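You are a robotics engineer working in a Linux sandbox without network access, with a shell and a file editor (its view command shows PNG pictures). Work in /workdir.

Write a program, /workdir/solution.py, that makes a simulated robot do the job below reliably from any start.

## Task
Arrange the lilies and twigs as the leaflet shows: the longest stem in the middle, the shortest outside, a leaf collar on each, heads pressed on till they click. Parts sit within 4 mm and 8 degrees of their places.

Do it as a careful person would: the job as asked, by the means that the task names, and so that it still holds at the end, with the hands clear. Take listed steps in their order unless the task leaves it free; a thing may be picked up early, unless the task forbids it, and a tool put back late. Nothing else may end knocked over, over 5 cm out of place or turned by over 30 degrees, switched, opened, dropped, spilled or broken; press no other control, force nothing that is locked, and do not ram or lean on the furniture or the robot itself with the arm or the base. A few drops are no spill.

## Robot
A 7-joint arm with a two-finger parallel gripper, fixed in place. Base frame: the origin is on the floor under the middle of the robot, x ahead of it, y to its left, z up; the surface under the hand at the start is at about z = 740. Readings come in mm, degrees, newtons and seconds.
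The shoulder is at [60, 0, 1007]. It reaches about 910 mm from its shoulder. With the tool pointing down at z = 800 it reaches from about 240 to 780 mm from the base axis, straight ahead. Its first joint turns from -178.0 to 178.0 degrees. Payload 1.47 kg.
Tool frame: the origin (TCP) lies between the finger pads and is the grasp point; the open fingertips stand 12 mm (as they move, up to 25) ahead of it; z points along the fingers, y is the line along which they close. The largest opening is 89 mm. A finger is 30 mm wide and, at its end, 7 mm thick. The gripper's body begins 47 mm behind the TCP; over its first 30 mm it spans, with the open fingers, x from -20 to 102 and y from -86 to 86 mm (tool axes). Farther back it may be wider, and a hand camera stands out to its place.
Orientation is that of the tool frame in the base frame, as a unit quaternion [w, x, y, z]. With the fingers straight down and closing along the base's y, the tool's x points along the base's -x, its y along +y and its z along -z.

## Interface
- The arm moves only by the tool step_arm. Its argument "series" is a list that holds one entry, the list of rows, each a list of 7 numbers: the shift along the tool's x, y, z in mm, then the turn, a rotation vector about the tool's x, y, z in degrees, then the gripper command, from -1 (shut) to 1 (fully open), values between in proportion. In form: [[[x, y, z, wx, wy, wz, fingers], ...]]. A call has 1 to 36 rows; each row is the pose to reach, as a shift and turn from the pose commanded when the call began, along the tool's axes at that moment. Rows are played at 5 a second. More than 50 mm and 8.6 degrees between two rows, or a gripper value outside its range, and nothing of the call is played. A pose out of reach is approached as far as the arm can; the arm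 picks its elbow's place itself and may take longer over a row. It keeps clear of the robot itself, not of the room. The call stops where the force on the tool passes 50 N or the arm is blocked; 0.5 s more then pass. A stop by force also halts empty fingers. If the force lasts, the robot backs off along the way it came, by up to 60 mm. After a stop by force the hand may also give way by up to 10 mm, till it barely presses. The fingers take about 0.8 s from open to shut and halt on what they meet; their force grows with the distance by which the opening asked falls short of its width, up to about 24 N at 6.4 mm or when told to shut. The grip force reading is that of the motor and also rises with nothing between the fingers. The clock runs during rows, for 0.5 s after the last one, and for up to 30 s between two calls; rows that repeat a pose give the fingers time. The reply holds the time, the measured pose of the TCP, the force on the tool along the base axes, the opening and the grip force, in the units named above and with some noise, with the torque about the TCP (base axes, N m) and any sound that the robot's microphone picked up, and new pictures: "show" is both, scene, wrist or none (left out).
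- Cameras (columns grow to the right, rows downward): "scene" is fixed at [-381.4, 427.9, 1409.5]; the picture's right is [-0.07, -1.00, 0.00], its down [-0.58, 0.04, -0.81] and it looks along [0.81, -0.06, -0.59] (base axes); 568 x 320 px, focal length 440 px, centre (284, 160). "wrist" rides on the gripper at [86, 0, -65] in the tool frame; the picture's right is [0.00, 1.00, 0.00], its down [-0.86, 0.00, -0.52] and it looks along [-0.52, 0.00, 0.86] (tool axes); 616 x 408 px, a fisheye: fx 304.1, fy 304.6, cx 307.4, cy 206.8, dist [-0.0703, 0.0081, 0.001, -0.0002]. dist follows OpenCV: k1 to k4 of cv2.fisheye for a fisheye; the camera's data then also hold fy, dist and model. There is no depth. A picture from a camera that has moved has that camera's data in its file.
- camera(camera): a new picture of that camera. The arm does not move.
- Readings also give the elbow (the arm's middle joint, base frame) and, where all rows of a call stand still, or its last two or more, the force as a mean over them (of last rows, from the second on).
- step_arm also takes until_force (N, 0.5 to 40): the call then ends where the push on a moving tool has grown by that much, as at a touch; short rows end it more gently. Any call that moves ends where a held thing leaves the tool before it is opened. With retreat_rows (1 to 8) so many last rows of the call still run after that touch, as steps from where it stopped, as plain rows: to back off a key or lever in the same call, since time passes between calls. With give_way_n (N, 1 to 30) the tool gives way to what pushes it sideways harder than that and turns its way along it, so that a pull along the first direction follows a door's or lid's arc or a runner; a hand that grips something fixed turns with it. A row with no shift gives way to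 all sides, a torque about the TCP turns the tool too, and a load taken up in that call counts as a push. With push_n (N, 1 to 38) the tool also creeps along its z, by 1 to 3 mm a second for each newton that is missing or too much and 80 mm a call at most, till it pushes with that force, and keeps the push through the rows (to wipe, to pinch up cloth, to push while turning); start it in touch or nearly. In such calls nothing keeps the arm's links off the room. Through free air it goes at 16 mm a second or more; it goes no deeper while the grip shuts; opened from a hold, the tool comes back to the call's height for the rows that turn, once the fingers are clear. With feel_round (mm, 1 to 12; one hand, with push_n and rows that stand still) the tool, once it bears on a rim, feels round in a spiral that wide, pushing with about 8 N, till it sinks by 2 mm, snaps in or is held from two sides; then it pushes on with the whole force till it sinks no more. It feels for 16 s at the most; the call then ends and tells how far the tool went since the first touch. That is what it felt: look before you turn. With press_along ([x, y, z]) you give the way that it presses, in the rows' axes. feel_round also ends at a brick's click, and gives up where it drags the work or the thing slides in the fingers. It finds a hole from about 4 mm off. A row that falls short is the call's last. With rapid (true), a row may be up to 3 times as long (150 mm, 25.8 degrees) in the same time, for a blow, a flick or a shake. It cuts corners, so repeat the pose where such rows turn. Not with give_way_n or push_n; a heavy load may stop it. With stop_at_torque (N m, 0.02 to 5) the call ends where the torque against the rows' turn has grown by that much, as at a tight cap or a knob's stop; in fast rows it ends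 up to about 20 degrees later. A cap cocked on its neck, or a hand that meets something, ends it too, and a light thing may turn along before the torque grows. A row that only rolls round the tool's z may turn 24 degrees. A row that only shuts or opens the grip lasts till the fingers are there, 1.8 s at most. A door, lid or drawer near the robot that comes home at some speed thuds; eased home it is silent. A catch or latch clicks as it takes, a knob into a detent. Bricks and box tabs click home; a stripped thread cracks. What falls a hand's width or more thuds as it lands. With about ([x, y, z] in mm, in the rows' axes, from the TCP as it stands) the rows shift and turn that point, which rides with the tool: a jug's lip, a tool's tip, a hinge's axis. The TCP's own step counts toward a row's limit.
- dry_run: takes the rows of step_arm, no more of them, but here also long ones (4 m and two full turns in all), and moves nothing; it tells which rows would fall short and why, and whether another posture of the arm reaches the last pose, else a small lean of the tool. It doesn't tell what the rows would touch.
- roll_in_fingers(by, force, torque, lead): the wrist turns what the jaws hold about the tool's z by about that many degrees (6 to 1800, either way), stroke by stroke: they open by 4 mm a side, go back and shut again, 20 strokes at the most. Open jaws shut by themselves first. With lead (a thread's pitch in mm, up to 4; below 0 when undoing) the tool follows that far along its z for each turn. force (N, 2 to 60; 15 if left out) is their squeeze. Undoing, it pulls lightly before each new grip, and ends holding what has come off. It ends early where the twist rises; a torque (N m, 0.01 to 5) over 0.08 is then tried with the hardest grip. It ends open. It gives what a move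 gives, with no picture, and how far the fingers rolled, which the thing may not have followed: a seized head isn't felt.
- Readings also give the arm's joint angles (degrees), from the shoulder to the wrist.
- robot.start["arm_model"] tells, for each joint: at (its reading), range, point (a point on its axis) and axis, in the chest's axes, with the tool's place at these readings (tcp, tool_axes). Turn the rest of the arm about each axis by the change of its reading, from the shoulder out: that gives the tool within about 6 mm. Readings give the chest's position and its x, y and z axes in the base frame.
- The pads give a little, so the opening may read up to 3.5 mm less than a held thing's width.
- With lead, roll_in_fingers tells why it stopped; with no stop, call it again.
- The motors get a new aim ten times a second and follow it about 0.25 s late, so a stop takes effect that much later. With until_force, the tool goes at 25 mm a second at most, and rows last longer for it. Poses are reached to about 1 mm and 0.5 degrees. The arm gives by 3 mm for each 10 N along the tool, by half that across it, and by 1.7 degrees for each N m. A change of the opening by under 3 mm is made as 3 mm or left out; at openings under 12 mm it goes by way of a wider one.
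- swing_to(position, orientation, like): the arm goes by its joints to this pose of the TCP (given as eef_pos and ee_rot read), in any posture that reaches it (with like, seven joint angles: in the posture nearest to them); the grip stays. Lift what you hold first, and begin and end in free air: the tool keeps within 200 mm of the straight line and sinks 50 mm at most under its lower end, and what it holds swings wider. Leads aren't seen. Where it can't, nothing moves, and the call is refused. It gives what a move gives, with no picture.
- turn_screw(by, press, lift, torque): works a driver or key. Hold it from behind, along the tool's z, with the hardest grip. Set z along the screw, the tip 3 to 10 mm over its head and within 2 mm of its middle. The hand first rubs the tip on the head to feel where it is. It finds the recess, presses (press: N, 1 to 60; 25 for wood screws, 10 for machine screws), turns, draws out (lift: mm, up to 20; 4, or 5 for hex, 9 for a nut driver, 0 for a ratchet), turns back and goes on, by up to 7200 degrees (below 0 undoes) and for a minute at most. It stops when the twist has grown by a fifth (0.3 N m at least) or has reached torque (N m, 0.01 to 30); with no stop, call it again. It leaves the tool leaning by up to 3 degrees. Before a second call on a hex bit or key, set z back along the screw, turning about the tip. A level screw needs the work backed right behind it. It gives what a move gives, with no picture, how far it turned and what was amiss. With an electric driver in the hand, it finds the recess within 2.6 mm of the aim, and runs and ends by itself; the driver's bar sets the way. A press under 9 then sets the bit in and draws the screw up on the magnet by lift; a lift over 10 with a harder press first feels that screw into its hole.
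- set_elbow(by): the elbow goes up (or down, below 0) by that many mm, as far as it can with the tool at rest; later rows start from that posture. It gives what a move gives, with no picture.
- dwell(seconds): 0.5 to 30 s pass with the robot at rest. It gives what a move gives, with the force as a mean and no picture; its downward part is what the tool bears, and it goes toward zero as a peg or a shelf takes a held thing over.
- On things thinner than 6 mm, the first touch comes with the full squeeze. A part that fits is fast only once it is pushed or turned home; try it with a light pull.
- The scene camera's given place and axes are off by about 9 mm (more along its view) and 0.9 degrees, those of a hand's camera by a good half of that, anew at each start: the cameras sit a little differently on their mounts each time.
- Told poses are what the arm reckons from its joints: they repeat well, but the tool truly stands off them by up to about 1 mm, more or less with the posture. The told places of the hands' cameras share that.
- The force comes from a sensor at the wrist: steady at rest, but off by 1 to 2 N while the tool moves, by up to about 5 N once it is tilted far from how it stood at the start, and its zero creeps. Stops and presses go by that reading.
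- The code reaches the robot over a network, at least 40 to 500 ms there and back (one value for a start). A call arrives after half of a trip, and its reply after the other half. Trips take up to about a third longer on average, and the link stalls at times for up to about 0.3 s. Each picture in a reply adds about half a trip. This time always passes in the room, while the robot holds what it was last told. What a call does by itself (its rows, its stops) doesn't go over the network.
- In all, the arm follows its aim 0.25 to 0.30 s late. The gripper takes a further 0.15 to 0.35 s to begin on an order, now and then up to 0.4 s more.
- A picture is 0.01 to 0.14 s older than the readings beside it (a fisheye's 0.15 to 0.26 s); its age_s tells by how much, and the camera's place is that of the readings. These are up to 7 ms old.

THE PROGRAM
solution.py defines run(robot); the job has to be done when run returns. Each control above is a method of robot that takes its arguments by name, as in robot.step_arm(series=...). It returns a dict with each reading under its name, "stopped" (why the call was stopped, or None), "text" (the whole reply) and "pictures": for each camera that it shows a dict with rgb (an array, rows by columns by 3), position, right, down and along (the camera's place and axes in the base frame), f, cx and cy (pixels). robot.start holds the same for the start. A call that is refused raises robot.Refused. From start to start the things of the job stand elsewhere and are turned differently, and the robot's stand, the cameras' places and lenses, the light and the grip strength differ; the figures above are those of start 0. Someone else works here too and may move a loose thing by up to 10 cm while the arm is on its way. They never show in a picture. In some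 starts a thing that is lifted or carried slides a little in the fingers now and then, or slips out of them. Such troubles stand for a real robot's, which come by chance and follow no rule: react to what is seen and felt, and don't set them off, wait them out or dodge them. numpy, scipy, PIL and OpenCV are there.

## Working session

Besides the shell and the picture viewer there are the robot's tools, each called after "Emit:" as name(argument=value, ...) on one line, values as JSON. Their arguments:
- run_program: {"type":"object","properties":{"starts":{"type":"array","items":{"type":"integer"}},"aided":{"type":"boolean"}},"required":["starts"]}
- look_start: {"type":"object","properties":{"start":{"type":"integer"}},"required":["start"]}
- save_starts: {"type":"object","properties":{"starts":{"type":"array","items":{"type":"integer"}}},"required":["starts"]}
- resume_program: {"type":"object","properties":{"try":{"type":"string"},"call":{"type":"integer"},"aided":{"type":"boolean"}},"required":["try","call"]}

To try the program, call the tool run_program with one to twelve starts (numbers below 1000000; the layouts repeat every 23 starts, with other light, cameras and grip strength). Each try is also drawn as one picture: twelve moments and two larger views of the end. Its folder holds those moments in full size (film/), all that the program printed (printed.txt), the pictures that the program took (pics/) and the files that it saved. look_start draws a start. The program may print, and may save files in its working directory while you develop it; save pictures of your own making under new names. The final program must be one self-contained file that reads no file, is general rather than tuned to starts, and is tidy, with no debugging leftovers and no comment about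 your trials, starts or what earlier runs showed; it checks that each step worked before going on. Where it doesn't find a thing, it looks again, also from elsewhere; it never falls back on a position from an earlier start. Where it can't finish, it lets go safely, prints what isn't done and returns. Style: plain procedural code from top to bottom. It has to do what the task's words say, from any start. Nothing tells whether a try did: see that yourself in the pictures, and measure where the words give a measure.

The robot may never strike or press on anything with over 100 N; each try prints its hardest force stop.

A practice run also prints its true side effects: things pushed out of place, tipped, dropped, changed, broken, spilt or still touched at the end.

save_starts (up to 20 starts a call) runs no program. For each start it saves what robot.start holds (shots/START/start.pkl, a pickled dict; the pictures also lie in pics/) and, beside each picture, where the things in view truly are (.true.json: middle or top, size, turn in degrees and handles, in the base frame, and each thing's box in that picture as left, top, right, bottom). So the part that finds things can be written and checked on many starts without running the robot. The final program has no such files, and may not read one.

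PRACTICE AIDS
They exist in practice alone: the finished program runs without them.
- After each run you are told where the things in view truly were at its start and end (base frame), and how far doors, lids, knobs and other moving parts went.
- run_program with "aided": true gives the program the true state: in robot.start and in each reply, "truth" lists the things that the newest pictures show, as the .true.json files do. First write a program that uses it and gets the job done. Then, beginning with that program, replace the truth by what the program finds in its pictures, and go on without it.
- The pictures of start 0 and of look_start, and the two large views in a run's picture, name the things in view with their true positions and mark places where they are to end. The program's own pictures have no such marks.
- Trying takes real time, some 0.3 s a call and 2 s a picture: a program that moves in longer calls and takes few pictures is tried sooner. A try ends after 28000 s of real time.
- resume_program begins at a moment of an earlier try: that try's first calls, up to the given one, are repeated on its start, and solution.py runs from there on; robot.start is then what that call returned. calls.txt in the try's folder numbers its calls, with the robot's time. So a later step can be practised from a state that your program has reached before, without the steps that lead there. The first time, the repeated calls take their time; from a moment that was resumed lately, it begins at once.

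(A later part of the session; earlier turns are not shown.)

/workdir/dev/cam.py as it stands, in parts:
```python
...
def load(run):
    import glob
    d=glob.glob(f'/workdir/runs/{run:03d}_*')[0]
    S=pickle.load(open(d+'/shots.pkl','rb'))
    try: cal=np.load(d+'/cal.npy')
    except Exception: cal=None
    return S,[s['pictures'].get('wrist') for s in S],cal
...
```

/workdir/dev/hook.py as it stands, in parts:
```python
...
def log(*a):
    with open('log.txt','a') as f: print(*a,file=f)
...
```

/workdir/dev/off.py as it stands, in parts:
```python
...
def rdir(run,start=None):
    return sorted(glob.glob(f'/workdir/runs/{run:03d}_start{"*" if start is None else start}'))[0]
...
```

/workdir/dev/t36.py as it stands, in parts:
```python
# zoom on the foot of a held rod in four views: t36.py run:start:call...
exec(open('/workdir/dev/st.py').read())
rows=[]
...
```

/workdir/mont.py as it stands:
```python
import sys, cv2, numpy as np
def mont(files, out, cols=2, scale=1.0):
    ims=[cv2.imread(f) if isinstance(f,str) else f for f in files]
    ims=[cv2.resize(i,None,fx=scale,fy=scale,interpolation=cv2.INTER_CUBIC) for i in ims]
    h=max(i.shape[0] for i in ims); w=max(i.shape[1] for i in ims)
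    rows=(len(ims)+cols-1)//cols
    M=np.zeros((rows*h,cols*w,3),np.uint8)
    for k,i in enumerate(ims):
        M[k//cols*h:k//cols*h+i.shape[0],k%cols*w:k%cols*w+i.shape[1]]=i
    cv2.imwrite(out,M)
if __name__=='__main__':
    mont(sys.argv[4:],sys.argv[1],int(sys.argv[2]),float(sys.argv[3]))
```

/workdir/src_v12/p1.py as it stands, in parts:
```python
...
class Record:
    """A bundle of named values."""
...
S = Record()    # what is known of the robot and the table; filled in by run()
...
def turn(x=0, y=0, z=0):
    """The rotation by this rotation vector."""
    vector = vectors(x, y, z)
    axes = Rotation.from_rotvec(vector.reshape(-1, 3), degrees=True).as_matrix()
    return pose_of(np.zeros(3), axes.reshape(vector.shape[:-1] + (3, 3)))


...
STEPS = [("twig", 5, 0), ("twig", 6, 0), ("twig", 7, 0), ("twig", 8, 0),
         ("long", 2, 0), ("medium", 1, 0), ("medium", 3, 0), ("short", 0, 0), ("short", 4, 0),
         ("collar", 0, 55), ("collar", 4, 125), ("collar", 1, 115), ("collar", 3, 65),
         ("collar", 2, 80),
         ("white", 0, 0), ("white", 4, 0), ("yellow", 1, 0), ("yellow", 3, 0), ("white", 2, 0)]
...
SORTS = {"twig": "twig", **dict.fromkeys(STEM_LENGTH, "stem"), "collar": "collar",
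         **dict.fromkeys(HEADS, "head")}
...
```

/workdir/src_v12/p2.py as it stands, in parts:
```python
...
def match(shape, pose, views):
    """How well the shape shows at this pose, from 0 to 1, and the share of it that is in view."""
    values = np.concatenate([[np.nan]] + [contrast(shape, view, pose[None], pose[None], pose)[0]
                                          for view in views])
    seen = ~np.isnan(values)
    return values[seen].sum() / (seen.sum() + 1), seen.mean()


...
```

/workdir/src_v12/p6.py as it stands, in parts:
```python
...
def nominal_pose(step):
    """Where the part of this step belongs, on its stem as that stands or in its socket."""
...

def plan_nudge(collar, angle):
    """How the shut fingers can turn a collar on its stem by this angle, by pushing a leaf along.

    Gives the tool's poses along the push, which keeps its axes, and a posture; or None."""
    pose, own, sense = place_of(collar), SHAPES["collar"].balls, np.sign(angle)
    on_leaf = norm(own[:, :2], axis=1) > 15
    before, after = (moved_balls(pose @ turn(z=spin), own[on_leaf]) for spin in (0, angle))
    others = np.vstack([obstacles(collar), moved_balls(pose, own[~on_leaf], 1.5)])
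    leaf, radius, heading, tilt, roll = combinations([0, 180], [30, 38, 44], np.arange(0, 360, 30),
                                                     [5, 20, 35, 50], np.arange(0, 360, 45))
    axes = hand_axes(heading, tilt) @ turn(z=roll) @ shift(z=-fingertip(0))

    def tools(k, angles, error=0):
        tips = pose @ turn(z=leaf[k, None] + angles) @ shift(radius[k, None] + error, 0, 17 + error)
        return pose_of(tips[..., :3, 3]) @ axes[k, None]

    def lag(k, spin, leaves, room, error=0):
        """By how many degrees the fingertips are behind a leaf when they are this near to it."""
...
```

```bash
cd /workdir && awk '$1>=525 && $1<=595' runs/039_start199/replies.txt | cut -c1-170; ls runs/039_start199 runs/039_start199/pics | head -30
```

```text
525 1501.4 [505.4, -264.5, 1014.2] [2.0, -0.6, -1.0] 56.0 27.8 [-26.  14.  11.  95. -34.  85.  24.] None []
526 1505.6 [300.0, -171.3, 1055.6] [2.9, -0.6, -0.5] 56.0 27.6 [-16. -32.  13. 140. -38.  89. -60.] None []
527 1506.8 [298.6, -170.5, 1016.3] [2.6, -0.4, -0.3] 56.0 27.9 [-16. -31.  13. 146. -39.  84. -56.] None []
528 1508.4 [327.1, -186.7, 1017.0] [2.6, -0.4, -0.6] 56.0 27.8 [-18. -24.  12. 140. -41.  83. -55.] None []
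529 1510.4 [269.8, -156.6, 1013.7] [2.5, -0.6, -0.3] 56.0 27.5 [-14. -37.  13. 150. -37.  87. -56.] None []
530 1512.3 [299.1, -170.2, 1017.1] [2.4, -0.4, -0.3] 56.0 27.7 [-15. -32.  11. 145. -38.  84. -57.] None []
531 1513.9 [320.2, -177.2, 988.4] [2.4, -0.5, -0.4] 56.0 27.7 [-16. -25.  11. 145. -40.  78. -53.] None []
532 1516.9 [284.3, -158.9, 986.3] [2.7, -0.4, -0.4] 56.0 28.1 [-14. -33.  11. 151. -37.  81. -53.] None []
533 1519.2 [302.2, -169.1, 979.1] [2.4, -0.4, -0.5] 56.0 27.7 [-15. -28.  11. 149. -39.  79. -52.] None []
534 1522.3 [304.4, -168.1, 962.8] [2.3, -0.3, 1.1] 54.8 27.3 [-15. -26.  11. 150. -39.  77. -50.] stopped in row 11: the force on the tool changed by as much as was asked
535 1527.8 [306.1, -167.9, 956.7] [1.1, -1.6, 11.0] 49.6 26.3 [-15. -25.  11. 150. -40.  76. -48.] None []
536 1530.2 [306.8, -167.4, 955.4] [0.5, -2.8, 16.4] 49.6 26.8 [-15. -25.  12. 150. -40.  76. -48.] None ['heard: snap']
537 1531.4 [306.4, -167.3, 955.8] [1.9, -1.2, 3.8] 49.6 27.0 [-15. -25.  12. 150. -40.  76. -48.] None []
538 1533.8 [306.2, -167.3, 956.5] [2.5, -0.6, -0.3] 68.4 0.0 [-15. -25.  12. 150. -40.  76. -48.] None []
539 1537.3 [325.4, -124.1, 999.2] [2.6, -0.4, -0.3] 68.4 0.1 [-12. -24.  16. 142. -35.  86. -48.] None []
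540 1539.0 [353.5, -138.6, 1002.3] [2.4, -0.5, -0.3] 68.4 0.2 [-13. -19.  15. 137. -37.  85. -48.] None []
541 1541.0 [296.9, -110.0, 996.4] [2.6, -0.5, -0.3] 68.4 0.0 [ -9. -30.  17. 146. -32.  88. -48.] None []
542 1544.3 [297.0, -110.0, 996.4] [2.6, -0.6, -0.4] 24.8 0.0 [ -9. -30.  17. 146. -32.  88. -48.] None []
543 1546.6 [297.0, -109.4, 1086.2] [2.6, -0.6, -0.6] 24.8 0.1 [ -9. -33.  16. 135. -33.  99. -57.] None []
544 1551.1 [392.3, -211.2, 1028.7] [1.1, -0.7, -0.5] 24.8 0.1 [-30.  -7.   8. 114. -16.  86.  19.] None []
545 1555.5 [403.0, -394.4, 964.3] [0.2, -0.3, -0.2] 24.8 0.0 [-46.  16.  -4.  97.   2.  74.  81.] None []
546 1559.7 [286.7, -595.0, 883.7] [0.0, 0.0, 0.5] 24.8 0.0 [-59.  38. -20.  80.  27.  66. 137.] None []
547 1560.9 [287.2, -595.7, 843.8] [0.6, 0.1, 0.5] 24.8 0.1 [-60.  41. -17.  82.  27.  61. 136.] None []
548 1562.5 [308.4, -572.6, 850.7] [0.3, -0.2, 0.3] 24.8 0.0 [-57.  37. -18.  87.  27.  59. 138.] None []
549 1564.5 [265.9, -618.2, 838.0] [0.3, 0.0, 0.2] 24.8 0.1 [-63.  45. -18.  76.  28.  64. 134.] None []
550 1566.5 [289.0, -592.3, 845.9] [0.2, 0.1, 0.3] 24.8 0.2 [-58.  39. -19.  84.  26.  59. 138.] None []
551 1568.7 [289.3, -592.6, 845.7] [0.3, -0.2, 0.1] 68.4 0.0 [-58.  39. -19.  84.  26.  59. 138.] None []
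552 1570.1 [294.5, -591.6, 818.4] [0.3, -0.1, 0.3] 68.4 0.1 [-57.  42. -19.  85.  27.  56. 137.] None []
553 1572.3 [294.7, -592.6, 812.8] [0.4, 0.1, 0.1] 68.4 0.1 [-58.  42. -18.  85.  28.  56. 137.] None []
554 1575.8 [302.2, -591.2, 776.6] [0.6, -0.1, 0.2] 68.4 0.0 [-57.  46. -18.  85.  29.  52. 136.] None []
555 1578.0 [302.1, -591.2, 776.7] [0.4, 0.0, 0.2] 56.0 27.8 [-57.  46. -18.  85.  29.  52. 136.] None []
556 1581.0 [301.8, -591.3, 832.4] [0.5, -0.1, 0.1] 56.0 27.5 [-56.  41. -20.  84.  27.  58. 138.] None []
557 1589.0 [616.0, -105.8, 964.1] [0.0, -0.1, -0.4] 56.0 27.5 [-24.  26.  13.  82.   5.  80.  78.] None []
558 1594.6 [389.1, 311.9, 1097.2] [1.2, -0.1, -0.9] 56.0 27.9 [  4.  14.  47.  80.  -7. 106.  12.] None []
559 1597.0 [390.1, 312.9, 877.0] [0.9, -0.6, -0.1] 56.0 27.7 [  2.  21.  45. 110. -13.  71.  15.] None []
560 1598.3 [380.2, 303.1, 828.3] [1.5, -0.7, -0.1] 56.0 27.6 [  3.  24.  43. 116. -15.  64.  16.] None []
561 1599.7 [391.4, 288.1, 829.1] [1.1, -0.3, -0.5] 56.0 28.0 [  1.  23.  43. 116. -15.  64.  14.] None []
562 1601.5 [367.7, 319.2, 828.2] [1.5, -0.4, -0.2] 56.0 27.9 [  5.  24.  44. 116. -15.  64.  18.] None []
563 1603.3 [379.3, 302.5, 828.3] [1.1, -0.2, -0.6] 56.0 27.5 [  2.  22.  44. 118. -15.  62.  15.] None []
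564 1604.7 [378.9, 303.2, 793.5] [0.9, -0.7, -0.5] 56.0 27.7 [  4.  26.  41. 119. -18.  57.  17.] None []
565 1607.9 [379.7, 303.5, 773.7] [1.1, -0.2, 0.3] 56.0 27.8 [  4.  30.  41. 119. -21.  55.  19.] stopped in row 12: the force on the tool changed by as much as was asked;
566 1609.9 [379.7, 303.5, 773.8] [0.9, -0.3, -0.4] 67.7 0.1 [  4.  30.  41. 119. -21.  55.  19.] None []
567 1613.5 [393.6, 313.4, 836.5] [1.1, -0.4, -0.4] 67.7 0.0 [  3.  25.  44. 113. -16.  65.  16.] None []
568 1616.2 [393.5, 313.3, 836.3] [1.1, -0.4, -0.5] 25.2 0.0 [  3.  25.  44. 113. -16.  65.  16.] None []
569 1617.8 [367.9, 294.8, 843.5] [0.3, 0.1, 0.1] 25.2 0.0 [ -6.  -2.  50. 144.   1.  30.   4.] None []
570 1619.4 [388.5, 270.2, 844.0] [0.4, -0.2, 0.2] 25.2 0.0 [ -8.  -2.  48. 144.   3.  30.  -1.] None []
571 1621.4 [348.9, 320.3, 844.1] [0.5, -0.1, 0.3] 25.2 0.0 [ -4.  -1.  52. 143.  -0.  30.  10.] None []
572 1623.4 [369.1, 292.3, 844.8] [0.4, -0.1, 0.2] 25.2 0.1 [ -5.  -3.  49. 145.   6.  28.   0.] None []
573 1625.8 [369.5, 292.4, 845.1] [0.3, -0.4, 0.4] 68.0 0.0 [ -5.  -3.  49. 145.   6.  28.   0.] None []
574 1627.2 [373.5, 296.2, 816.3] [0.6, -0.1, 0.0] 68.0 0.1 [ -6.   5.  48. 144.  -8.  24.  10.] None []
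575 1629.3 [373.3, 297.1, 811.9] [0.2, 0.0, 0.2] 68.0 0.0 [ -5.   6.  47. 144.  -9.  23.  11.] None []
576 1632.6 [377.4, 301.0, 775.1] [0.4, -0.1, 0.1] 68.0 0.1 [  2.  15.  37. 143. -25.  17.  23.] None []
577 1634.6 [377.4, 301.0, 775.1] [0.3, -0.1, 0.2] 56.0 28.1 [  2.  15.  38. 143. -25.  17.  23.] None []
578 1637.6 [377.5, 300.5, 830.0] [0.7, 0.0, -0.1] 56.0 27.7 [ -6.   3.  49. 143.  -3.  26.   7.] None []
579 1643.3 [350.3, -112.4, 1079.2] [3.2, -0.6, -0.8] 56.0 28.0 [-24. -13.  36. 125. -42. 107. -52.] None []
580 1644.5 [379.2, -118.6, 1039.1] [3.4, -0.3, -0.9] 56.0 28.2 [-25.  -3.  37. 123. -45. 105. -45.] None []
581 1646.1 [406.2, -135.5, 1038.9] [3.2, -0.3, -0.9] 56.0 28.0 [-26.   2.  36. 119. -48. 105. -46.] None []
582 1648.1 [349.7, -105.0, 1039.6] [3.5, -0.4, -0.9] 56.0 27.8 [-23. -10.  36. 128. -41. 104. -45.] None []
583 1650.0 [379.8, -118.5, 1041.6] [3.5, -0.5, -0.6] 56.0 27.9 [-24.  -5.  35. 123. -43. 103. -48.] None []
584 1652.7 [397.1, -127.9, 1009.8] [3.1, -0.3, -0.7] 56.0 27.6 [-24.   1.  34. 122. -46. 101. -43.] None []
585 1655.7 [361.2, -109.7, 1012.1] [3.0, -0.6, -1.0] 56.0 28.0 [-23.  -6.  35. 129. -41. 100. -44.] None []
586 1658.2 [379.2, -121.8, 1002.2] [3.2, -0.2, -0.6] 56.0 27.8 [-24.  -2.  34. 126. -43.  99. -43.] None []
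587 1661.3 [380.2, -120.7, 985.1] [3.3, -0.5, 0.8] 56.0 27.9 [-24.  -1.  34. 127. -44.  98. -41.] stopped in row 12: the force on the tool changed by as much as was asked
588 1666.1 [381.3, -119.6, 981.9] [3.4, -0.3, 17.5] 56.0 28.0 [-23.   0.  34. 127. -44.  98. -40.] None ['heard: snap']
589 1667.3 [381.2, -119.4, 982.3] [3.6, -0.3, 3.6] 56.0 28.1 [-23.   0.  34. 127. -44.  98. -40.] None []
590 1668.5 [380.0, -117.8, 982.6] [3.2, -0.8, 2.9] 56.0 28.1 [-23.  -0.  34. 128. -44.  98. -39.] None []
591 1670.5 [379.7, -118.3, 981.7] [3.3, -0.4, -0.6] 67.7 0.1 [-23.  -0.  34. 128. -44.  98. -39.] None []
592 1673.9 [406.2, -67.6, 1013.4] [3.4, -0.5, -0.5] 67.7 0.1 [-18.   6.  37. 116. -42. 108. -38.] None []
593 1675.5 [434.3, -82.5, 1013.1] [2.9, -0.4, -0.7] 67.7 0.1 [-18.  11.  36. 111. -46. 109. -39.] None []
594 1677.6 [377.9, -53.2, 1013.3] [3.1, -0.4, -0.5] 68.0 0.0 [-17.   1.  37. 121. -38. 108. -37.] None []
595 1683.1 [383.8, -106.7, 1031.6] [1.9, -0.4, -0.4] 67.7 0.0 [-29. -18.  27. 126. -22.  86.   4.] None []
runs/039_start199:
calls.txt
film
film.png
fits.pkl
log.txt
pics
printed.txt
replies.txt
solution.py
states.pkl
world.pkl

runs/039_start199/pics:
000_scene.json
000_scene.png
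000_wrist.json
000_wrist.png
001_wrist.json
001_wrist.png
002_wrist.json
002_wrist.png
003_wrist.json
003_wrist.png
007_wrist.json
007_wrist.png
013_wrist.json
013_wrist.png
016_wrist.json
016_wrist.png
```

```bash
cd /workdir && cat dev/hs.py; cat > dev/hg.py <<'EOF'
import glob,re,sys,collections
rows=[]
for d in sorted(glob.glob('runs/0*_start*')):
    if int(d[5:8])<22: continue
    try: R=open(d+'/replies.txt').read().splitlines(); L=open(d+'/log.txt').read().splitlines()
    except: continue
    gap={}; snaps=[]
    for l in R:
        m=re.match(r'(\d+) \S+ \[.*?\] \[.*?\] (\S+) (\S+) ',l)
        if m:
            gap[int(m[1])]=float(m[2])
            if 'snap' in l: snaps.append(int(m[1]))
    plan=None; 
    for i,l in enumerate(L):
        m=re.match(r'plan (white|yellow) .*array\(\[ *61.5, *([\d.]+) *, *(-?[\d.]+)',l)
        if m: plan=(float(m[2]),float(m[3]))
        m=re.match(r'  call (\d+) .*snap',l)
        if m and plan:
            c=int(m[1])
            tw=None
            for k in L[i:i+9]:
                mm=re.match(r'  fit placed\d (white|yellow).* (\S+) (\S+) $',k)
                if mm: tw=float(mm[3]); break
            eng=[k for k in L[max(0,i-8):i] if k.startswith('engage')]
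            rows.append((d[5:],c,plan,gap.get(c-6),gap.get(c),tw,len(eng)))
C=collections.defaultdict(list)
for r in rows: C[r[2]].append(r)
for k in sorted(C):
    v=C[k]; print(k,len(v),'gapdrop',sum(1 for r in v if r[3] and r[3]-r[4]>0.5),'twist>5',sum(1 for r in v if r[5] is not None and abs(r[5])>5))
for r in rows:
    if (r[3] and r[3]-r[4]>0.5) or (r[5] is not None and abs(r[5])>5): print(r)
EOF
python dev/hg.py
```

```text
import sys,glob,re
for r in sys.argv[1:]:
  for d in sorted(glob.glob(f'/workdir/runs/{int(r):03d}_start*')):
    L=open(d+'/log.txt').read(); last={}
    for m in re.finditer(r'fit placed(\d) (white|yellow|collar) #(\d+).*score (\S+) (\S+) (\S+) (\S+)',L):
        if float(m[4])>0.3 and float(m[5])>0.1: last[m[2][0]=='c',m[1]]=(float(m[6]),float(m[7]))
    print(d[-12:],'heads',' '.join('%+.0f/%+.0f'%last.get((False,str(k)),(99,99)) for k in range(5)),'| collars',' '.join('%+.0f/%+.0f'%last.get((True,str(k)),(99,99)) for k in range(5)))
(49.6, -65.0) 4 gapdrop 0 twist>5 0
(49.6, -45.0) 2 gapdrop 0 twist>5 0
(49.6, -30.0) 1 gapdrop 0 twist>5 0
(56.0, -75.0) 39 gapdrop 2 twist>5 1
(56.0, -65.0) 47 gapdrop 0 twist>5 0
(56.0, -55.0) 55 gapdrop 2 twist>5 3
(56.0, -45.0) 121 gapdrop 2 twist>5 5
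(56.0, -35.0) 15 gapdrop 0 twist>5 1
(56.0, -25.0) 6 gapdrop 0 twist>5 0
('025_start41', 618, (56.0, -75.0), 54.8, 49.6, None, 2)
('028_start46', 512, (56.0, -45.0), 56.1, 56.1, -5.99, 1)
('028_start63', 500, (56.0, -35.0), 55.9, 55.9, -6.45, 1)
('029_start53', 591, (56.0, -55.0), 56.0, 56.0, 6.39, 1)
('031_start77', 449, (56.0, -75.0), 56.0, 49.6, None, 1)
('035_start136', 1475, (56.0, -45.0), 55.7, 48.3, 9.47, 1)
('035_start153', 451, (56.0, -45.0), 56.0, 56.0, -8.05, 1)
('035_start154', 444, (56.0, -45.0), 52.7, 49.6, None, 1)
('036_start161', 439, (56.0, -55.0), 55.9, 55.9, 7.09, 2)
('036_start169', 458, (56.0, -45.0), 56.0, 56.0, 6.45, 1)
('036_start182', 643, (56.0, -45.0), 56.1, 56.1, 7.1, 3)
('037_start189', 569, (56.0, -55.0), 56.0, 54.3, 0.26, 1)
('037_start205', 564, (56.0, -75.0), 56.1, 56.1, 11.95, 1)
('039_start199', 536, (56.0, -55.0), 56.0, 49.6, -12.29, 1)
```

```bash
cd /workdir && cat dev/t42.py | head -40; cat dev/off.py | head -40; cat dev/hook.py | head -120
```

```text
exec(open('/workdir/dev/off.py').read())
def _rich(x):
    if isinstance(x,tuple) and len(x)==2 and isinstance(x[0],str) and x[0]=='Record': return Record(**{k:_rich(v) for k,v in x[1].items()})
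    if isinstance(x,list): return [_rich(v) for v in x]
    return x
d=rdir(37,190); f=open(d+'/states.pkl','rb'); ST=[]
while True:
    try: ST.append(pickle.load(f))
    except EOFError: break
DEBUG=1
for call,n in ((341,2),(224,2),(232,2),(305,2)):
    st=[s for s in ST if s['calls']==call][0]
    for k,v in st.items(): setattr(S,k,_rich(v))
    V=[hand_view(rpic(d,k),S.gap) for k in range(st['pics']+1,st['pics']+1+n)]
    print(call,S.last_seen,len(S.holes)); m=len(S.parts)
    find_parts(V,np.array([265,543,760.]),240); print([(p.kind,middle_of(p)) for p in S.parts[m:]])
ims=[]
for call,n in ((224,2),(232,2),(268,2),(341,2)):
    st=[s for s in ST if s['calls']==call][0]
    for k in range(st['pics']+1,st['pics']+1+n):
        v=hand_view(rpic(d,k),0); ims.append(draw(v,[('medium',shift(258.3,546.4,746))],None,110,320))
cv2.imwrite('/workdir/v/a.png',np.vstack([np.hstack(ims[:4]),np.hstack(ims[4:])]))
import sys,time,importlib; sys.path[:0]=['/workdir/dev','/workdir']
import glob,pickle
from cam import survey,load
from mont import mont
for f in sorted(glob.glob('/workdir/src/p?.py')): exec(compile(open(f).read(),f,'exec'))
np.set_printoptions(precision=2, suppress=True, linewidth=170)
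import os; DEBUG=os.environ.get("D")
def log(*a):
    if DEBUG: print(*a)
def log_grasps(*a): pass
S.load=None; S.floor=740
def rpose(r):
    w,x,y,z=r['ee_rot']; return pose_of(r['eef_pos'],Rotation.from_quat([x,y,z,w]).as_matrix())
def setup(shots,cal=True):
    shots=[r for r in shots if 'wrist' in r['pictures']]
    pics=[r['pictures']['wrist'] for r in shots]
    S.camera=inv(rpose(shots[0]))@told_eye(pics[0]); S.cast=colour_cast(pics)
    S.mount=calibrate(pics) if cal is True else shift(*cal[:3])@turn(*cal[3:])
    return [hand_view(p,r['finger_gap']) for p,r in zip(pics,shots)]
def vec6(T): return np.r_[T[:3,3],rotation_vector(T)]
def draw(view,items,centre=None,size=60,out=300):
    c=centre if centre is not None else point_of(items[0][1],z=SHAPES[items[0][0]].middle)
    E=inv(eye_of(view)); l=apply(E,[c]); u,v=[float(a[0]) for a in to_pixels(view.lens,l)]; h=size*304/norm(l); k=out/(2*h)
    M=np.array([[k,0,-(u-h)*k],[0,k,-(v-h)*k]])
    im=cv2.warpAffine(np.ascontiguousarray(view.lens['rgb'][...,::-1]),M,(out,out),flags=cv2.INTER_CUBIC)
    im=np.clip(im*1.25,0,255).astype(np.uint8)
    for kind,pose in items:
        a,b,col,_=outline(shape_at(kind,pose) if pose[2,3]>700 else SHAPES[kind],inv(E@pose)[:3,3]); p=apply(E@pose,(a+b)[:len(a)//2]/2)
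        for x,y in zip(*to_pixels(view.lens,p)): cv2.circle(im,(int(round((x-u+h)*k*16)),int(round((y-v+h)*k*16))),16,(0,0,255),-1,cv2.LINE_AA,4)
    return im
def maps_im(view):
    m=view.maps/255.; col=np.array([[120,60,20],[0,200,0],[0,55,130],[255,255,255],[0,230,255],[0,0,0],[30,70,110],[255,0,255],[0,0,0],[0,0,0]])
    im=np.clip(np.einsum('kij,kc->ijc',m,col),0,255).astype(np.uint8); im[np.isnan(view.known)]=(0,0,90); return im
import json
def rdir(run,start=None):
    return sorted(glob.glob(f'/workdir/runs/{run:03d}_start{"*" if start is None else start}'))[0]
def rpic(d,n):
    n=rnums(d)[n]
    p=json.load(open(f'{d}/pics/{n:03d}_wrist.json')); p['rgb']=cv2.imread(f'{d}/pics/{n:03d}_wrist.png')[...,::-1].copy(); return p
def rnums(d): return sorted(int(os.path.basename(f).split('_')[0]) for f in glob.glob(d+'/pics/*_wrist.json'))


# dev hook
import pickle as _pk, time as _tm
np.set_printoptions(precision=1, suppress=True, linewidth=200)
S.calls = -1; S.pics = -1; S.t0 = _tm.time()
def vec6(T): return np.r_[T[:3,3],rotation_vector(T)]
def log(*a):
    with open('log.txt','a') as f: print(*a,file=f)
def log_reply(r):
    S.calls += 1; S.pics += 'wrist' in (r.get('pictures') or {})
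    h=[l for l in r['text'].splitlines() if l.startswith('heard')]
    with open('replies.txt','a') as f: print(S.calls,r['t'],r['eef_pos'],r['force'],r['finger_gap'],r.get('grasp_force'),np.round(r['joint angles']),r.get('stopped'),h,file=f)
    if r.get('stopped') and 'force on the tool changed' not in r['stopped'] or h: log('  call',S.calls,r.get('stopped'),h)
    if r.get('truth'): S.truth=r['truth']
def log_view(v):
    v.number=S.pics; v.gap=S.gap
def _true(kind,pose):
    T=getattr(S,'truth',None)
    if not T or kind not in NAMES: return ''
    c={'twig':106.5,'collar':15.3,'white':31.5,'yellow':31.5}.get(kind) or STEM_LENGTH[kind]/2
    p=point_of(pose,z=c); T=[t for t in T if kind in t['name']]
    if not T: return ''
    t=min(T,key=lambda t:norm(p-t['centre']))
    return 'ERR %s tilt %.0f/%s yaw %.0f/%s'%(p-t['centre'],np.degrees(np.arccos(min(1,pose[2,2]))),t['tilt'],bearing(pose[:3,0]),t['yaw'])
def log_fit(tag,kind,before,after,score,views):
    world=tool_pose()@after if tag=='load' else after
    d=inv(before)@after
    if tag=='load': d=inv(S.load.grasp.pivot)@d@S.load.grasp.pivot
    log('  fit',tag,kind,'#%d p%d'%(S.calls,S.pics),'d',vec6(d),'score',' '.join('%.2f'%x for x in np.ravel(score)),_true(kind,world))
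    with open('fits.pkl','ab') as f: _pk.dump(dict(tag=tag,kind=kind,call=S.calls,before=before,after=after,score=score,views=[(v.number,v.gap) for v in views],tool=tool_pose(),
        cast=S.cast,mount=S.mount,camera=S.camera,pivot=S.load.grasp.pivot if S.load else None,in_hand=S.load.in_hand if S.load else None,truth=getattr(S,'truth',None),
        parts=[(p.kind,place_of(p),p.step) for p in S.parts],fixtures=dict(S.fixtures)),f)
def log_world():
    log('world call',S.calls,'t',S.reading['t'],'mount',np.round(vec6(S.mount),2).tolist(),'table',S.table,{k:missing(k) for k in NAMES if missing(k)},'stand',vec6(S.fixtures['stand']))
    _pk.dump((S.fixtures,[vars(p) for p in S.parts],S.outline,S.cast,S.mount,S.camera),open('world.pkl','wb'))
def log_grasps(*a): pass

def _plain(x):
    if isinstance(x,Record): return ('Record',{k:_plain(v) for k,v in vars(x).items()})
    if isinstance(x,list): return [_plain(v) for v in x]
    return x
def _rich(x):
    if isinstance(x,tuple) and len(x)==2 and isinstance(x[0],str) and x[0]=='Record': return Record(**{k:_rich(v) for k,v in x[1].items()})
    if isinstance(x,list): return [_rich(v) for v in x]
    return x
def log_step(step):
    log('=== step', step, STEPS[step:step+1], 'call', S.calls, 't %.0f real %.0f'%(S.reading['t'],_tm.time()-S.t0))
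    st={k:_plain(v) for k,v in vars(S).items() if k not in ('robot','reading','truth','t0')}
    st['reading']={k:v for k,v in S.reading.items() if k in ('ee_rot','eef_pos','joint angles','finger_gap','t','stopped','force')}
    with open('states.pkl','ab') as f: _pk.dump(st,f)
DEFAULTS={'not_found':set(),'offsets':dict(FIRST_OFFSETS),'alarmed':False,'setbacks':[]}
```

View /workdir/runs/039_start199/film.png

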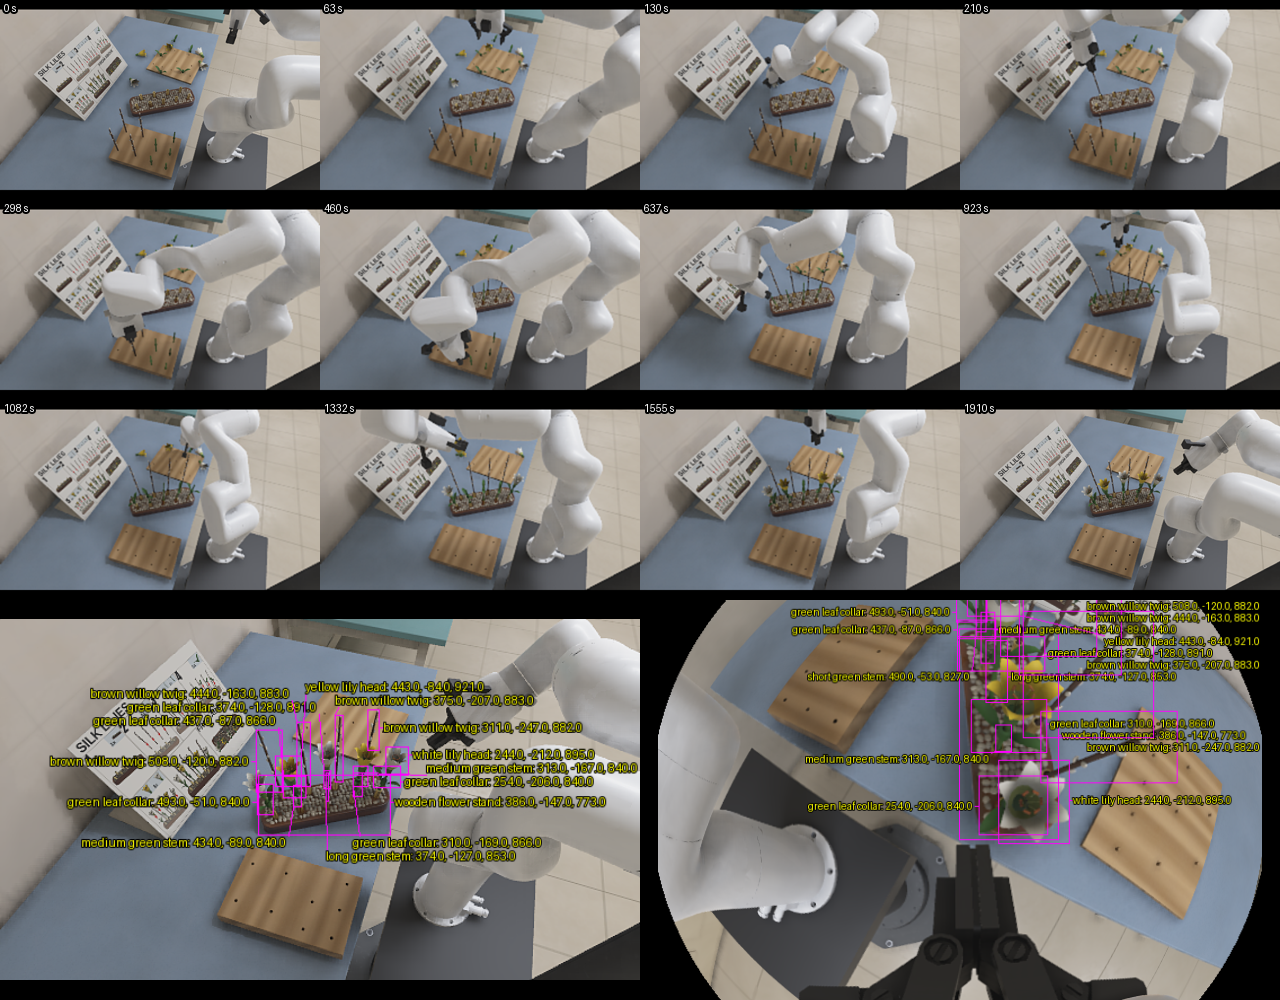

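```bash
cd /workdir && cat > dev/st.py <<'EOF'
exec(open('/workdir/dev/off.py').read())
def _rich(x):
    if isinstance(x,tuple) and len(x)==2 and isinstance(x[0],str) and x[0]=='Record': return Record(**{k:_rich(v) for k,v in x[1].items()})
    if isinstance(x,list): return [_rich(v) for v in x]
    return x
def states(run,start):
    d=rdir(run,start); f=open(d+'/states.pkl','rb'); ST=[]
    while True:
        try: ST.append(pickle.load(f))
        except EOFError: return d,ST
def use(st):
    for k,v in st.items(): setattr(S,k,_rich(v))
def placed(kind,socket):
    return next(p for p in S.parts if p.step is not None and STEPS[p.step][1]==socket and SORTS[p.kind]==kind)
EOF
cat > dev/t44.py <<'EOF'
exec(open('/workdir/dev/st.py').read())
import time
src=open('/workdir/src/p6.py').read()
old=plan_nudge
exec(src[src.index('def plan_nudge'):].replace('[5, 20, 35, 50]','[5, 20, 35, 50, 65, 80]').replace('def plan_nudge','def new'))
for run,start in ((39,199),(39,193),(37,205),(37,186)):
    d,ST=states(run,start); use(ST[-1]); S.setbacks=[]
    for k in range(5):
        out=[]
        c=placed('collar',k); keep=c.pose
        for a in (15,-15):
            c.pose=inv(S.fixtures['stand'])@nominal_pose(c.step)@turn(z=-a)
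            for f in (old,new):
                t=time.time(); p=f(c,a); out.append('%s %.0fs'%(p is not None,time.time()-t))
        c.pose=keep
        print(start,k,out,flush=True)
EOF
python dev/t44.py
```

```text
199 0 ['True 5s', 'True 6s', 'True 3s', 'True 5s']
199 1 ['True 4s', 'True 7s', 'False 4s', 'False 6s']
199 2 ['True 4s', 'True 7s', 'True 5s', 'True 7s']
199 3 ['False 4s', 'True 7s', 'True 5s', 'True 7s']
199 4 ['True 4s', 'True 5s', 'True 4s', 'True 6s']
193 0 ['True 4s', 'True 6s', 'True 4s', 'True 6s']
193 1 ['True 5s', 'True 8s', 'False 3s', 'False 5s']
193 2 ['True 4s', 'True 6s', 'True 5s', 'True 8s']
193 3 ['True 4s', 'True 7s', 'True 4s', 'True 7s']
193 4 ['True 4s', 'True 7s', 'True 4s', 'True 6s']
205 0 ['True 4s', 'True 6s', 'True 4s', 'True 5s']
205 1 ['True 4s', 'True 7s', 'False 4s', 'False 6s']
205 2 ['True 4s', 'True 7s', 'True 5s', 'True 7s']
205 3 ['True 4s', 'True 6s', 'True 5s', 'True 7s']
205 4 ['True 4s', 'True 6s', 'True 4s', 'True 6s']
186 0 ['True 2s', 'True 3s', 'True 2s', 'True 4s']
186 1 ['True 2s', 'True 4s', 'False 2s', 'False 4s']
186 2 ['False 2s', 'False 5s', 'True 2s', 'True 4s']
186 3 ['False 3s', 'False 5s', 'True 4s', 'True 6s']
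186 4 ['True 4s', 'True 6s', 'True 4s', 'True 6s']
```

```bash
cd /workdir && sed -n 150,290p src/p2.py; grep -n "def place_of" -A32 src/p4.py
```

```text
    def misses(error):
        eyes = told @ shift(*error[:3]) @ turn(*error[3:])
        a, b = [np.einsum("nij,nj->ni", eyes[k, :3, :3], r) for k, r in zip((first, second), rays)]
        base = eyes[second, :3, 3] - eyes[first, :3, 3]
        na, nb = np.cross(base, a), np.cross(base, b)
        miss = pictures[0]["f"] * (na * b).sum(1) / np.sqrt((na ** 2 + nb ** 2).sum(1) + 1e-6)
        return np.r_[miss, error / [50, 50, 50, 5, 5, 5]]

    error = np.zeros(6)
    for scale in (3, 1, 0.3):
        error = least_squares(misses, error, loss="cauchy", f_scale=scale).x
    return shift(*error[:3]) @ turn(*error[3:])


# ---------------------------------------------------------------- fitting shapes to pictures

def tube_outline(tube, eye):
    """Points on the outline of a body of revolution seen from the eye, and their normals."""
    frame, h0, r0, h1, r1, colour, ends = tube
    x, y, z = apply(inv(frame), [eye])[0]
    reach, slope = np.hypot(x, y) + 1e-6, (r1 - r0) / (h1 - h0)
    share = np.linspace(0.06, 0.94, max(2, int(np.sqrt(h1 - h0) * 1.3)))
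    h, r = np.tile(h0 + share * (h1 - h0), 2), np.tile(r0 + share * (r1 - r0), 2)
    graze = np.degrees(np.arccos(np.clip((r + slope * (z - h)) / reach, -1, 1)))
    angle, lift = graze * np.repeat([1, -1], len(share)), np.full(len(h), -slope)
    for end in ends:
        he, re, sign = (h1, r1, 1) if end else (h0, r0, -1)
        half = np.linspace(-70, 70, 7) + (180 if (z - he) * sign > 0 else 0)
        h, r = np.r_[h, np.full(7, he)], np.r_[r, np.full(7, re)]
        angle, lift = np.r_[angle, half], np.r_[lift, sign * np.abs(cos(half))]
    angle = angle + np.degrees(np.arctan2(y, x))
    return (apply(frame, vectors(r * cos(angle), r * sin(angle), h)),
            vectors(cos(angle), sin(angle), lift) @ frame[:3, :3].T, colour)


def own_colours(shape, eye, points):
    """The colour that the shape shows at these points, seen from the eye; TABLE beside it."""
    sight = shape.middle * UP - eye
    across = np.linalg.svd(sight[None])[2][1:].T

    def pixels(p):
        flat = (p - eye) @ across * (sight @ sight / ((p - eye) @ sight))[:, None]
        return np.clip(np.round(3 * flat + 160), 0, 319).astype(np.int32)

    canvas = np.full((320, 320), TABLE, np.uint8)
    corners = np.split(pixels(np.vstack([patch for patch, _ in shape.patches])),
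                       np.cumsum([len(patch) for patch, _ in shape.patches]))
    for k in np.argsort(-norm([patch.mean(0) - eye for patch, _ in shape.patches], axis=1)):
        cv2.fillConvexPoly(canvas, cv2.convexHull(corners[k]), shape.patches[k][1])
    return canvas.T[tuple(pixels(points).T)]


def outline(shape, eye, band=None):
    """Pairs of points just inside and just outside the shape's outline, seen from the eye.

    Gives the inner and outer points, their colours, and which of them lie on the round body."""
    pieces = [tube_outline(tube, eye) for tube in shape.tubes]
    on_body = sum(len(piece[0]) for piece in pieces) if hasattr(shape, "balls") else 0
    pieces += shape.rims
    if hasattr(shape, "sides"):
        edge, out, colour = shape.sides
        far = ((eye - edge) * out).sum(1, keepdims=True) < 0
        pieces.append((edge + far * shape.size[2] * UP, out, colour))
    if hasattr(shape, "buds"):
        buds = shape.buds[(unit(eye - shape.buds) * unit(shape.buds * [1, 1, 0])).sum(1) > -0.1]
        for out in (UP, -UP, unit(np.cross(buds, UP)), unit(np.cross(UP, buds))):
            pieces.append((buds + out * [2.6, 2.6, 4.8], out + 0 * buds, WHITE))
    points, out = [np.vstack([piece[k] for piece in pieces]) for k in (0, 1)]
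    colours = np.concatenate([np.full(len(piece[0]), piece[2]) for piece in pieces])
    sight = unit(points - eye)
    out = unit(out - sight * (out * sight).sum(1, keepdims=True))
    fine = np.minimum(norm(points - eye, axis=1, keepdims=True) / 250, shape.band)
    bands = [band] if band else [fine, shape.band]
    offsets, points = np.vstack([out * b for b in bands]), np.vstack([points] * len(bands))
    pairs = (points - offsets, points + offsets, np.tile(colours, len(bands)),
             np.tile(np.arange(len(colours)) < on_body, len(bands)))
    if not hasattr(shape, "patches"):
        return pairs
    inside, outside = own_colours(shape, eye, np.vstack(pairs[:2])).reshape(2, -1)
    return [values[(inside == pairs[2]) & (outside == TABLE)] for values in pairs]


def contrast(shape, view, poses, unspun, about, band=None):
    """For each pose, how well the outline parts the colours, pair by pair; NaN where unseen."""
    to_eye = inv(eye_of(view))
    inner, outer, colours, on_body = outline(shape, inv(to_eye @ about)[:3, 3], band)
    result = np.empty((len(poses), len(colours)), np.float32)
    for chosen, frames in ((on_body, unspun), (~on_body, poses)):
        if chosen.any():
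            frames = (to_eye @ frames).astype(np.float32)
            a, b = [sample(view, apply(frames, p[chosen].astype(np.float32)), colours[chosen])
                    for p in (inner, outer)]
            result[:, chosen] = a - 0.85 * b
    return result


def match(shape, pose, views):
    """How well the shape shows at this pose, from 0 to 1, and the share of it that is in view."""
    values = np.concatenate([[np.nan]] + [contrast(shape, view, pose[None], pose[None], pose)[0]
                                          for view in views])
    seen = ~np.isnan(values)
    return values[seen].sum() / (seen.sum() + 1), seen.mean()


def fit(shape, pose, views, spread, rounds=16, band=None, pivot=None, trust=0.0005):
    """The pose nearby at which the shape fits the views best, by an evolving cloud of trials.

    spread gives the uncertainty along and about the pivot's x, y and z; zero holds that fixed."""
    if not views:
        return pose
    random, spread = np.random.default_rng(0), np.array(spread, float)
    pivot = shift(z=shape.middle) if pivot is None else pivot
    mean, cover = np.zeros(6), np.eye(6)
    rank = np.log(20.5) - np.log(np.arange(1, 21))
    rank /= rank.sum()

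    def poses_at(steps):
        x, y, z, a, b, c = (steps * spread).T
        unspun = pose @ pivot @ shift(x, y, z) @ turn(a, b) @ inv(pivot)
        return unspun @ turn(z=c), unspun

    for _ in range(rounds):
        steps = mean + random.standard_normal((120, 6)) @ np.linalg.cholesky(cover).T
        steps[0] = mean
        poses, unspun = poses_at(steps)
        unspun = unspun @ turn(z=mean[5] * spread[5])
        values = np.hstack([contrast(shape, view, poses, unspun, poses[0], band) for view in views])
        usual = np.nansum(values) / (np.isfinite(values).sum() + 1)
        score = np.nansum(values - usual, 1) / (np.isfinite(values[0]).sum() + 10)
        score -= trust * (steps ** 2).sum(1)
        best = steps[np.argsort(-score)[:20]] - mean
        cover = 0.3 * cover + 0.7 * (best.T * rank) @ best + 1e-6 * np.eye(6)
        mean = mean + rank @ best
    return poses_at(mean)[0]


def best_views(views, point, count):
    """The views that show the point, the nearest first."""
    shown = [(norm(eye_of(view)[:3, 3] - point), k) for k, view in enumerate(views)
             if not np.isnan(sample(view, apply(inv(eye_of(view)), [[point]]), [TABLE])[0, 0])]
    return [views[k] for _, k in sorted(shown)[:count]]
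95:def place_of(part):
96-    """The pose of a part; one that is in place rides with the stand."""
97-    return part.pose if part.step is None else S.fixtures["stand"] @ part.pose
98-
99-
100-def carry(parts, change):
101-    for part in parts:
102-        part.pose = change @ part.pose
103-
104-
105-def middle_of(part):
106-    return point_of(place_of(part), z=SHAPES[part.kind].middle)
107-
108-
109-def hull_points(kind, pose):
110-    balls = SHAPES[kind].balls
111-    return apply(pose, (balls[:, None, :3] + balls[:, None, 3:] * np.vstack(
112-        [np.eye(3), -np.eye(3)])).reshape(-1, 3))
113-
114-
115-def without(views, parts):
116-    """The views with these parts marked as unknown."""
117-    return [blank_out(view, [hull_points(part.kind, place_of(part)) for part in parts])
118-            for view in views]
119-
120-
121-def pieces_of(kind, pose):
122-    """Convex point sets that together cover a part closely, each with its colour."""
123-    if kind in RODS:
124-        return [(hull_points(kind, pose), BARK if kind == "twig" else GREEN)]
125-    return [(apply(pose, patch), GREEN if colour == PLANT else colour)
126-            for patch, colour in SHAPES[kind].patches]
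127-
```

```bash
cd /workdir && cat dev/sf.py; cat dev/rs.py; cat dev/ed.py
```

```text
# sf.py run start call:tag ... -> v/sf.png
exec(open('/workdir/dev/off.py').read())
d=rdir(int(sys.argv[1]),sys.argv[2]); FS=rfits(d); ims=[]
for a in sys.argv[3:]:
    c,tag,*rest=a.split(':'); F=[f for f in FS if f['call']==int(c) and f['tag'].startswith(tag)][0]
    V=rviews(d,F,tag=='load'); size=float(rest[0]) if rest else 60
    kind=F['kind']
    for v in V[-int(rest[1]) if len(rest)>1 else -3:]:
        if kind=='socket': ims.append(draw(v,[('stand',F['fixtures']['stand'])],point_of(F['after'],z=27),size,400))
        else: ims.append(draw(v,[(kind,F['after'])],None,size,400))
while len(ims)%3 and len(ims)>3: ims.append(ims[0]*0)
cv2.imwrite('/workdir/v/sf.png',np.vstack([np.hstack(ims[i:i+3]) for i in range(0,len(ims),3)]))
# rs.py run start call [python code to patch the state] -> dev/_resume.py
import sys,pickle,base64,glob
d=sorted(glob.glob(f'/workdir/runs/{int(sys.argv[1]):03d}_start{sys.argv[2]}'))[0]; call=int(sys.argv[3])
out=[]
with open(d+'/states.pkl','rb') as f:
    while True:
        try: out.append(pickle.load(f))
        except EOFError: break
st=[s for s in out if s['calls']==call][0]
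open('/workdir/dev/_resume.py','w').write('''
def run(robot):
    import base64
    st=_pk.loads(base64.b64decode(%r))
    for k,v in st.items(): setattr(S,k,_rich(v))
    for k,v in DEFAULTS.items():
        if not hasattr(S,k): setattr(S,k,v)
    S.robot=robot; S.calls-=1; S.pics=-1; note(robot.start)
    %s
    try: work()
    except Trouble as t: print('Giving up',t)
    let_go_safely(); report()
'''%(base64.b64encode(pickle.dumps(st)),sys.argv[4] if len(sys.argv)>4 else ''))
import re
def sub(f,a,b,n=1):
    p=f'/workdir/src/{f}.py'; s=open(p).read()
    assert s.count(a)>=1,(f,a[:70]); assert n==0 or s.count(a)==n,(f,a[:70],s.count(a))
    open(p,'w').write(s.replace(a,b))
def fn(f,name,new):
    """replaces the top-level function by new text"""
    p=f'/workdir/src/{f}.py'; s=open(p).read()
    m=re.search(r'^def %s\(.*?(?=^\n\n(?=\S)|\Z)'%name,s,re.S|re.M); assert m,name
    new=new.strip('\n')
    open(p,'w').write(s[:m.start()]+new+'\n'+s[m.end():] if new else s[:m.start()]+s[m.end()+2:])
```

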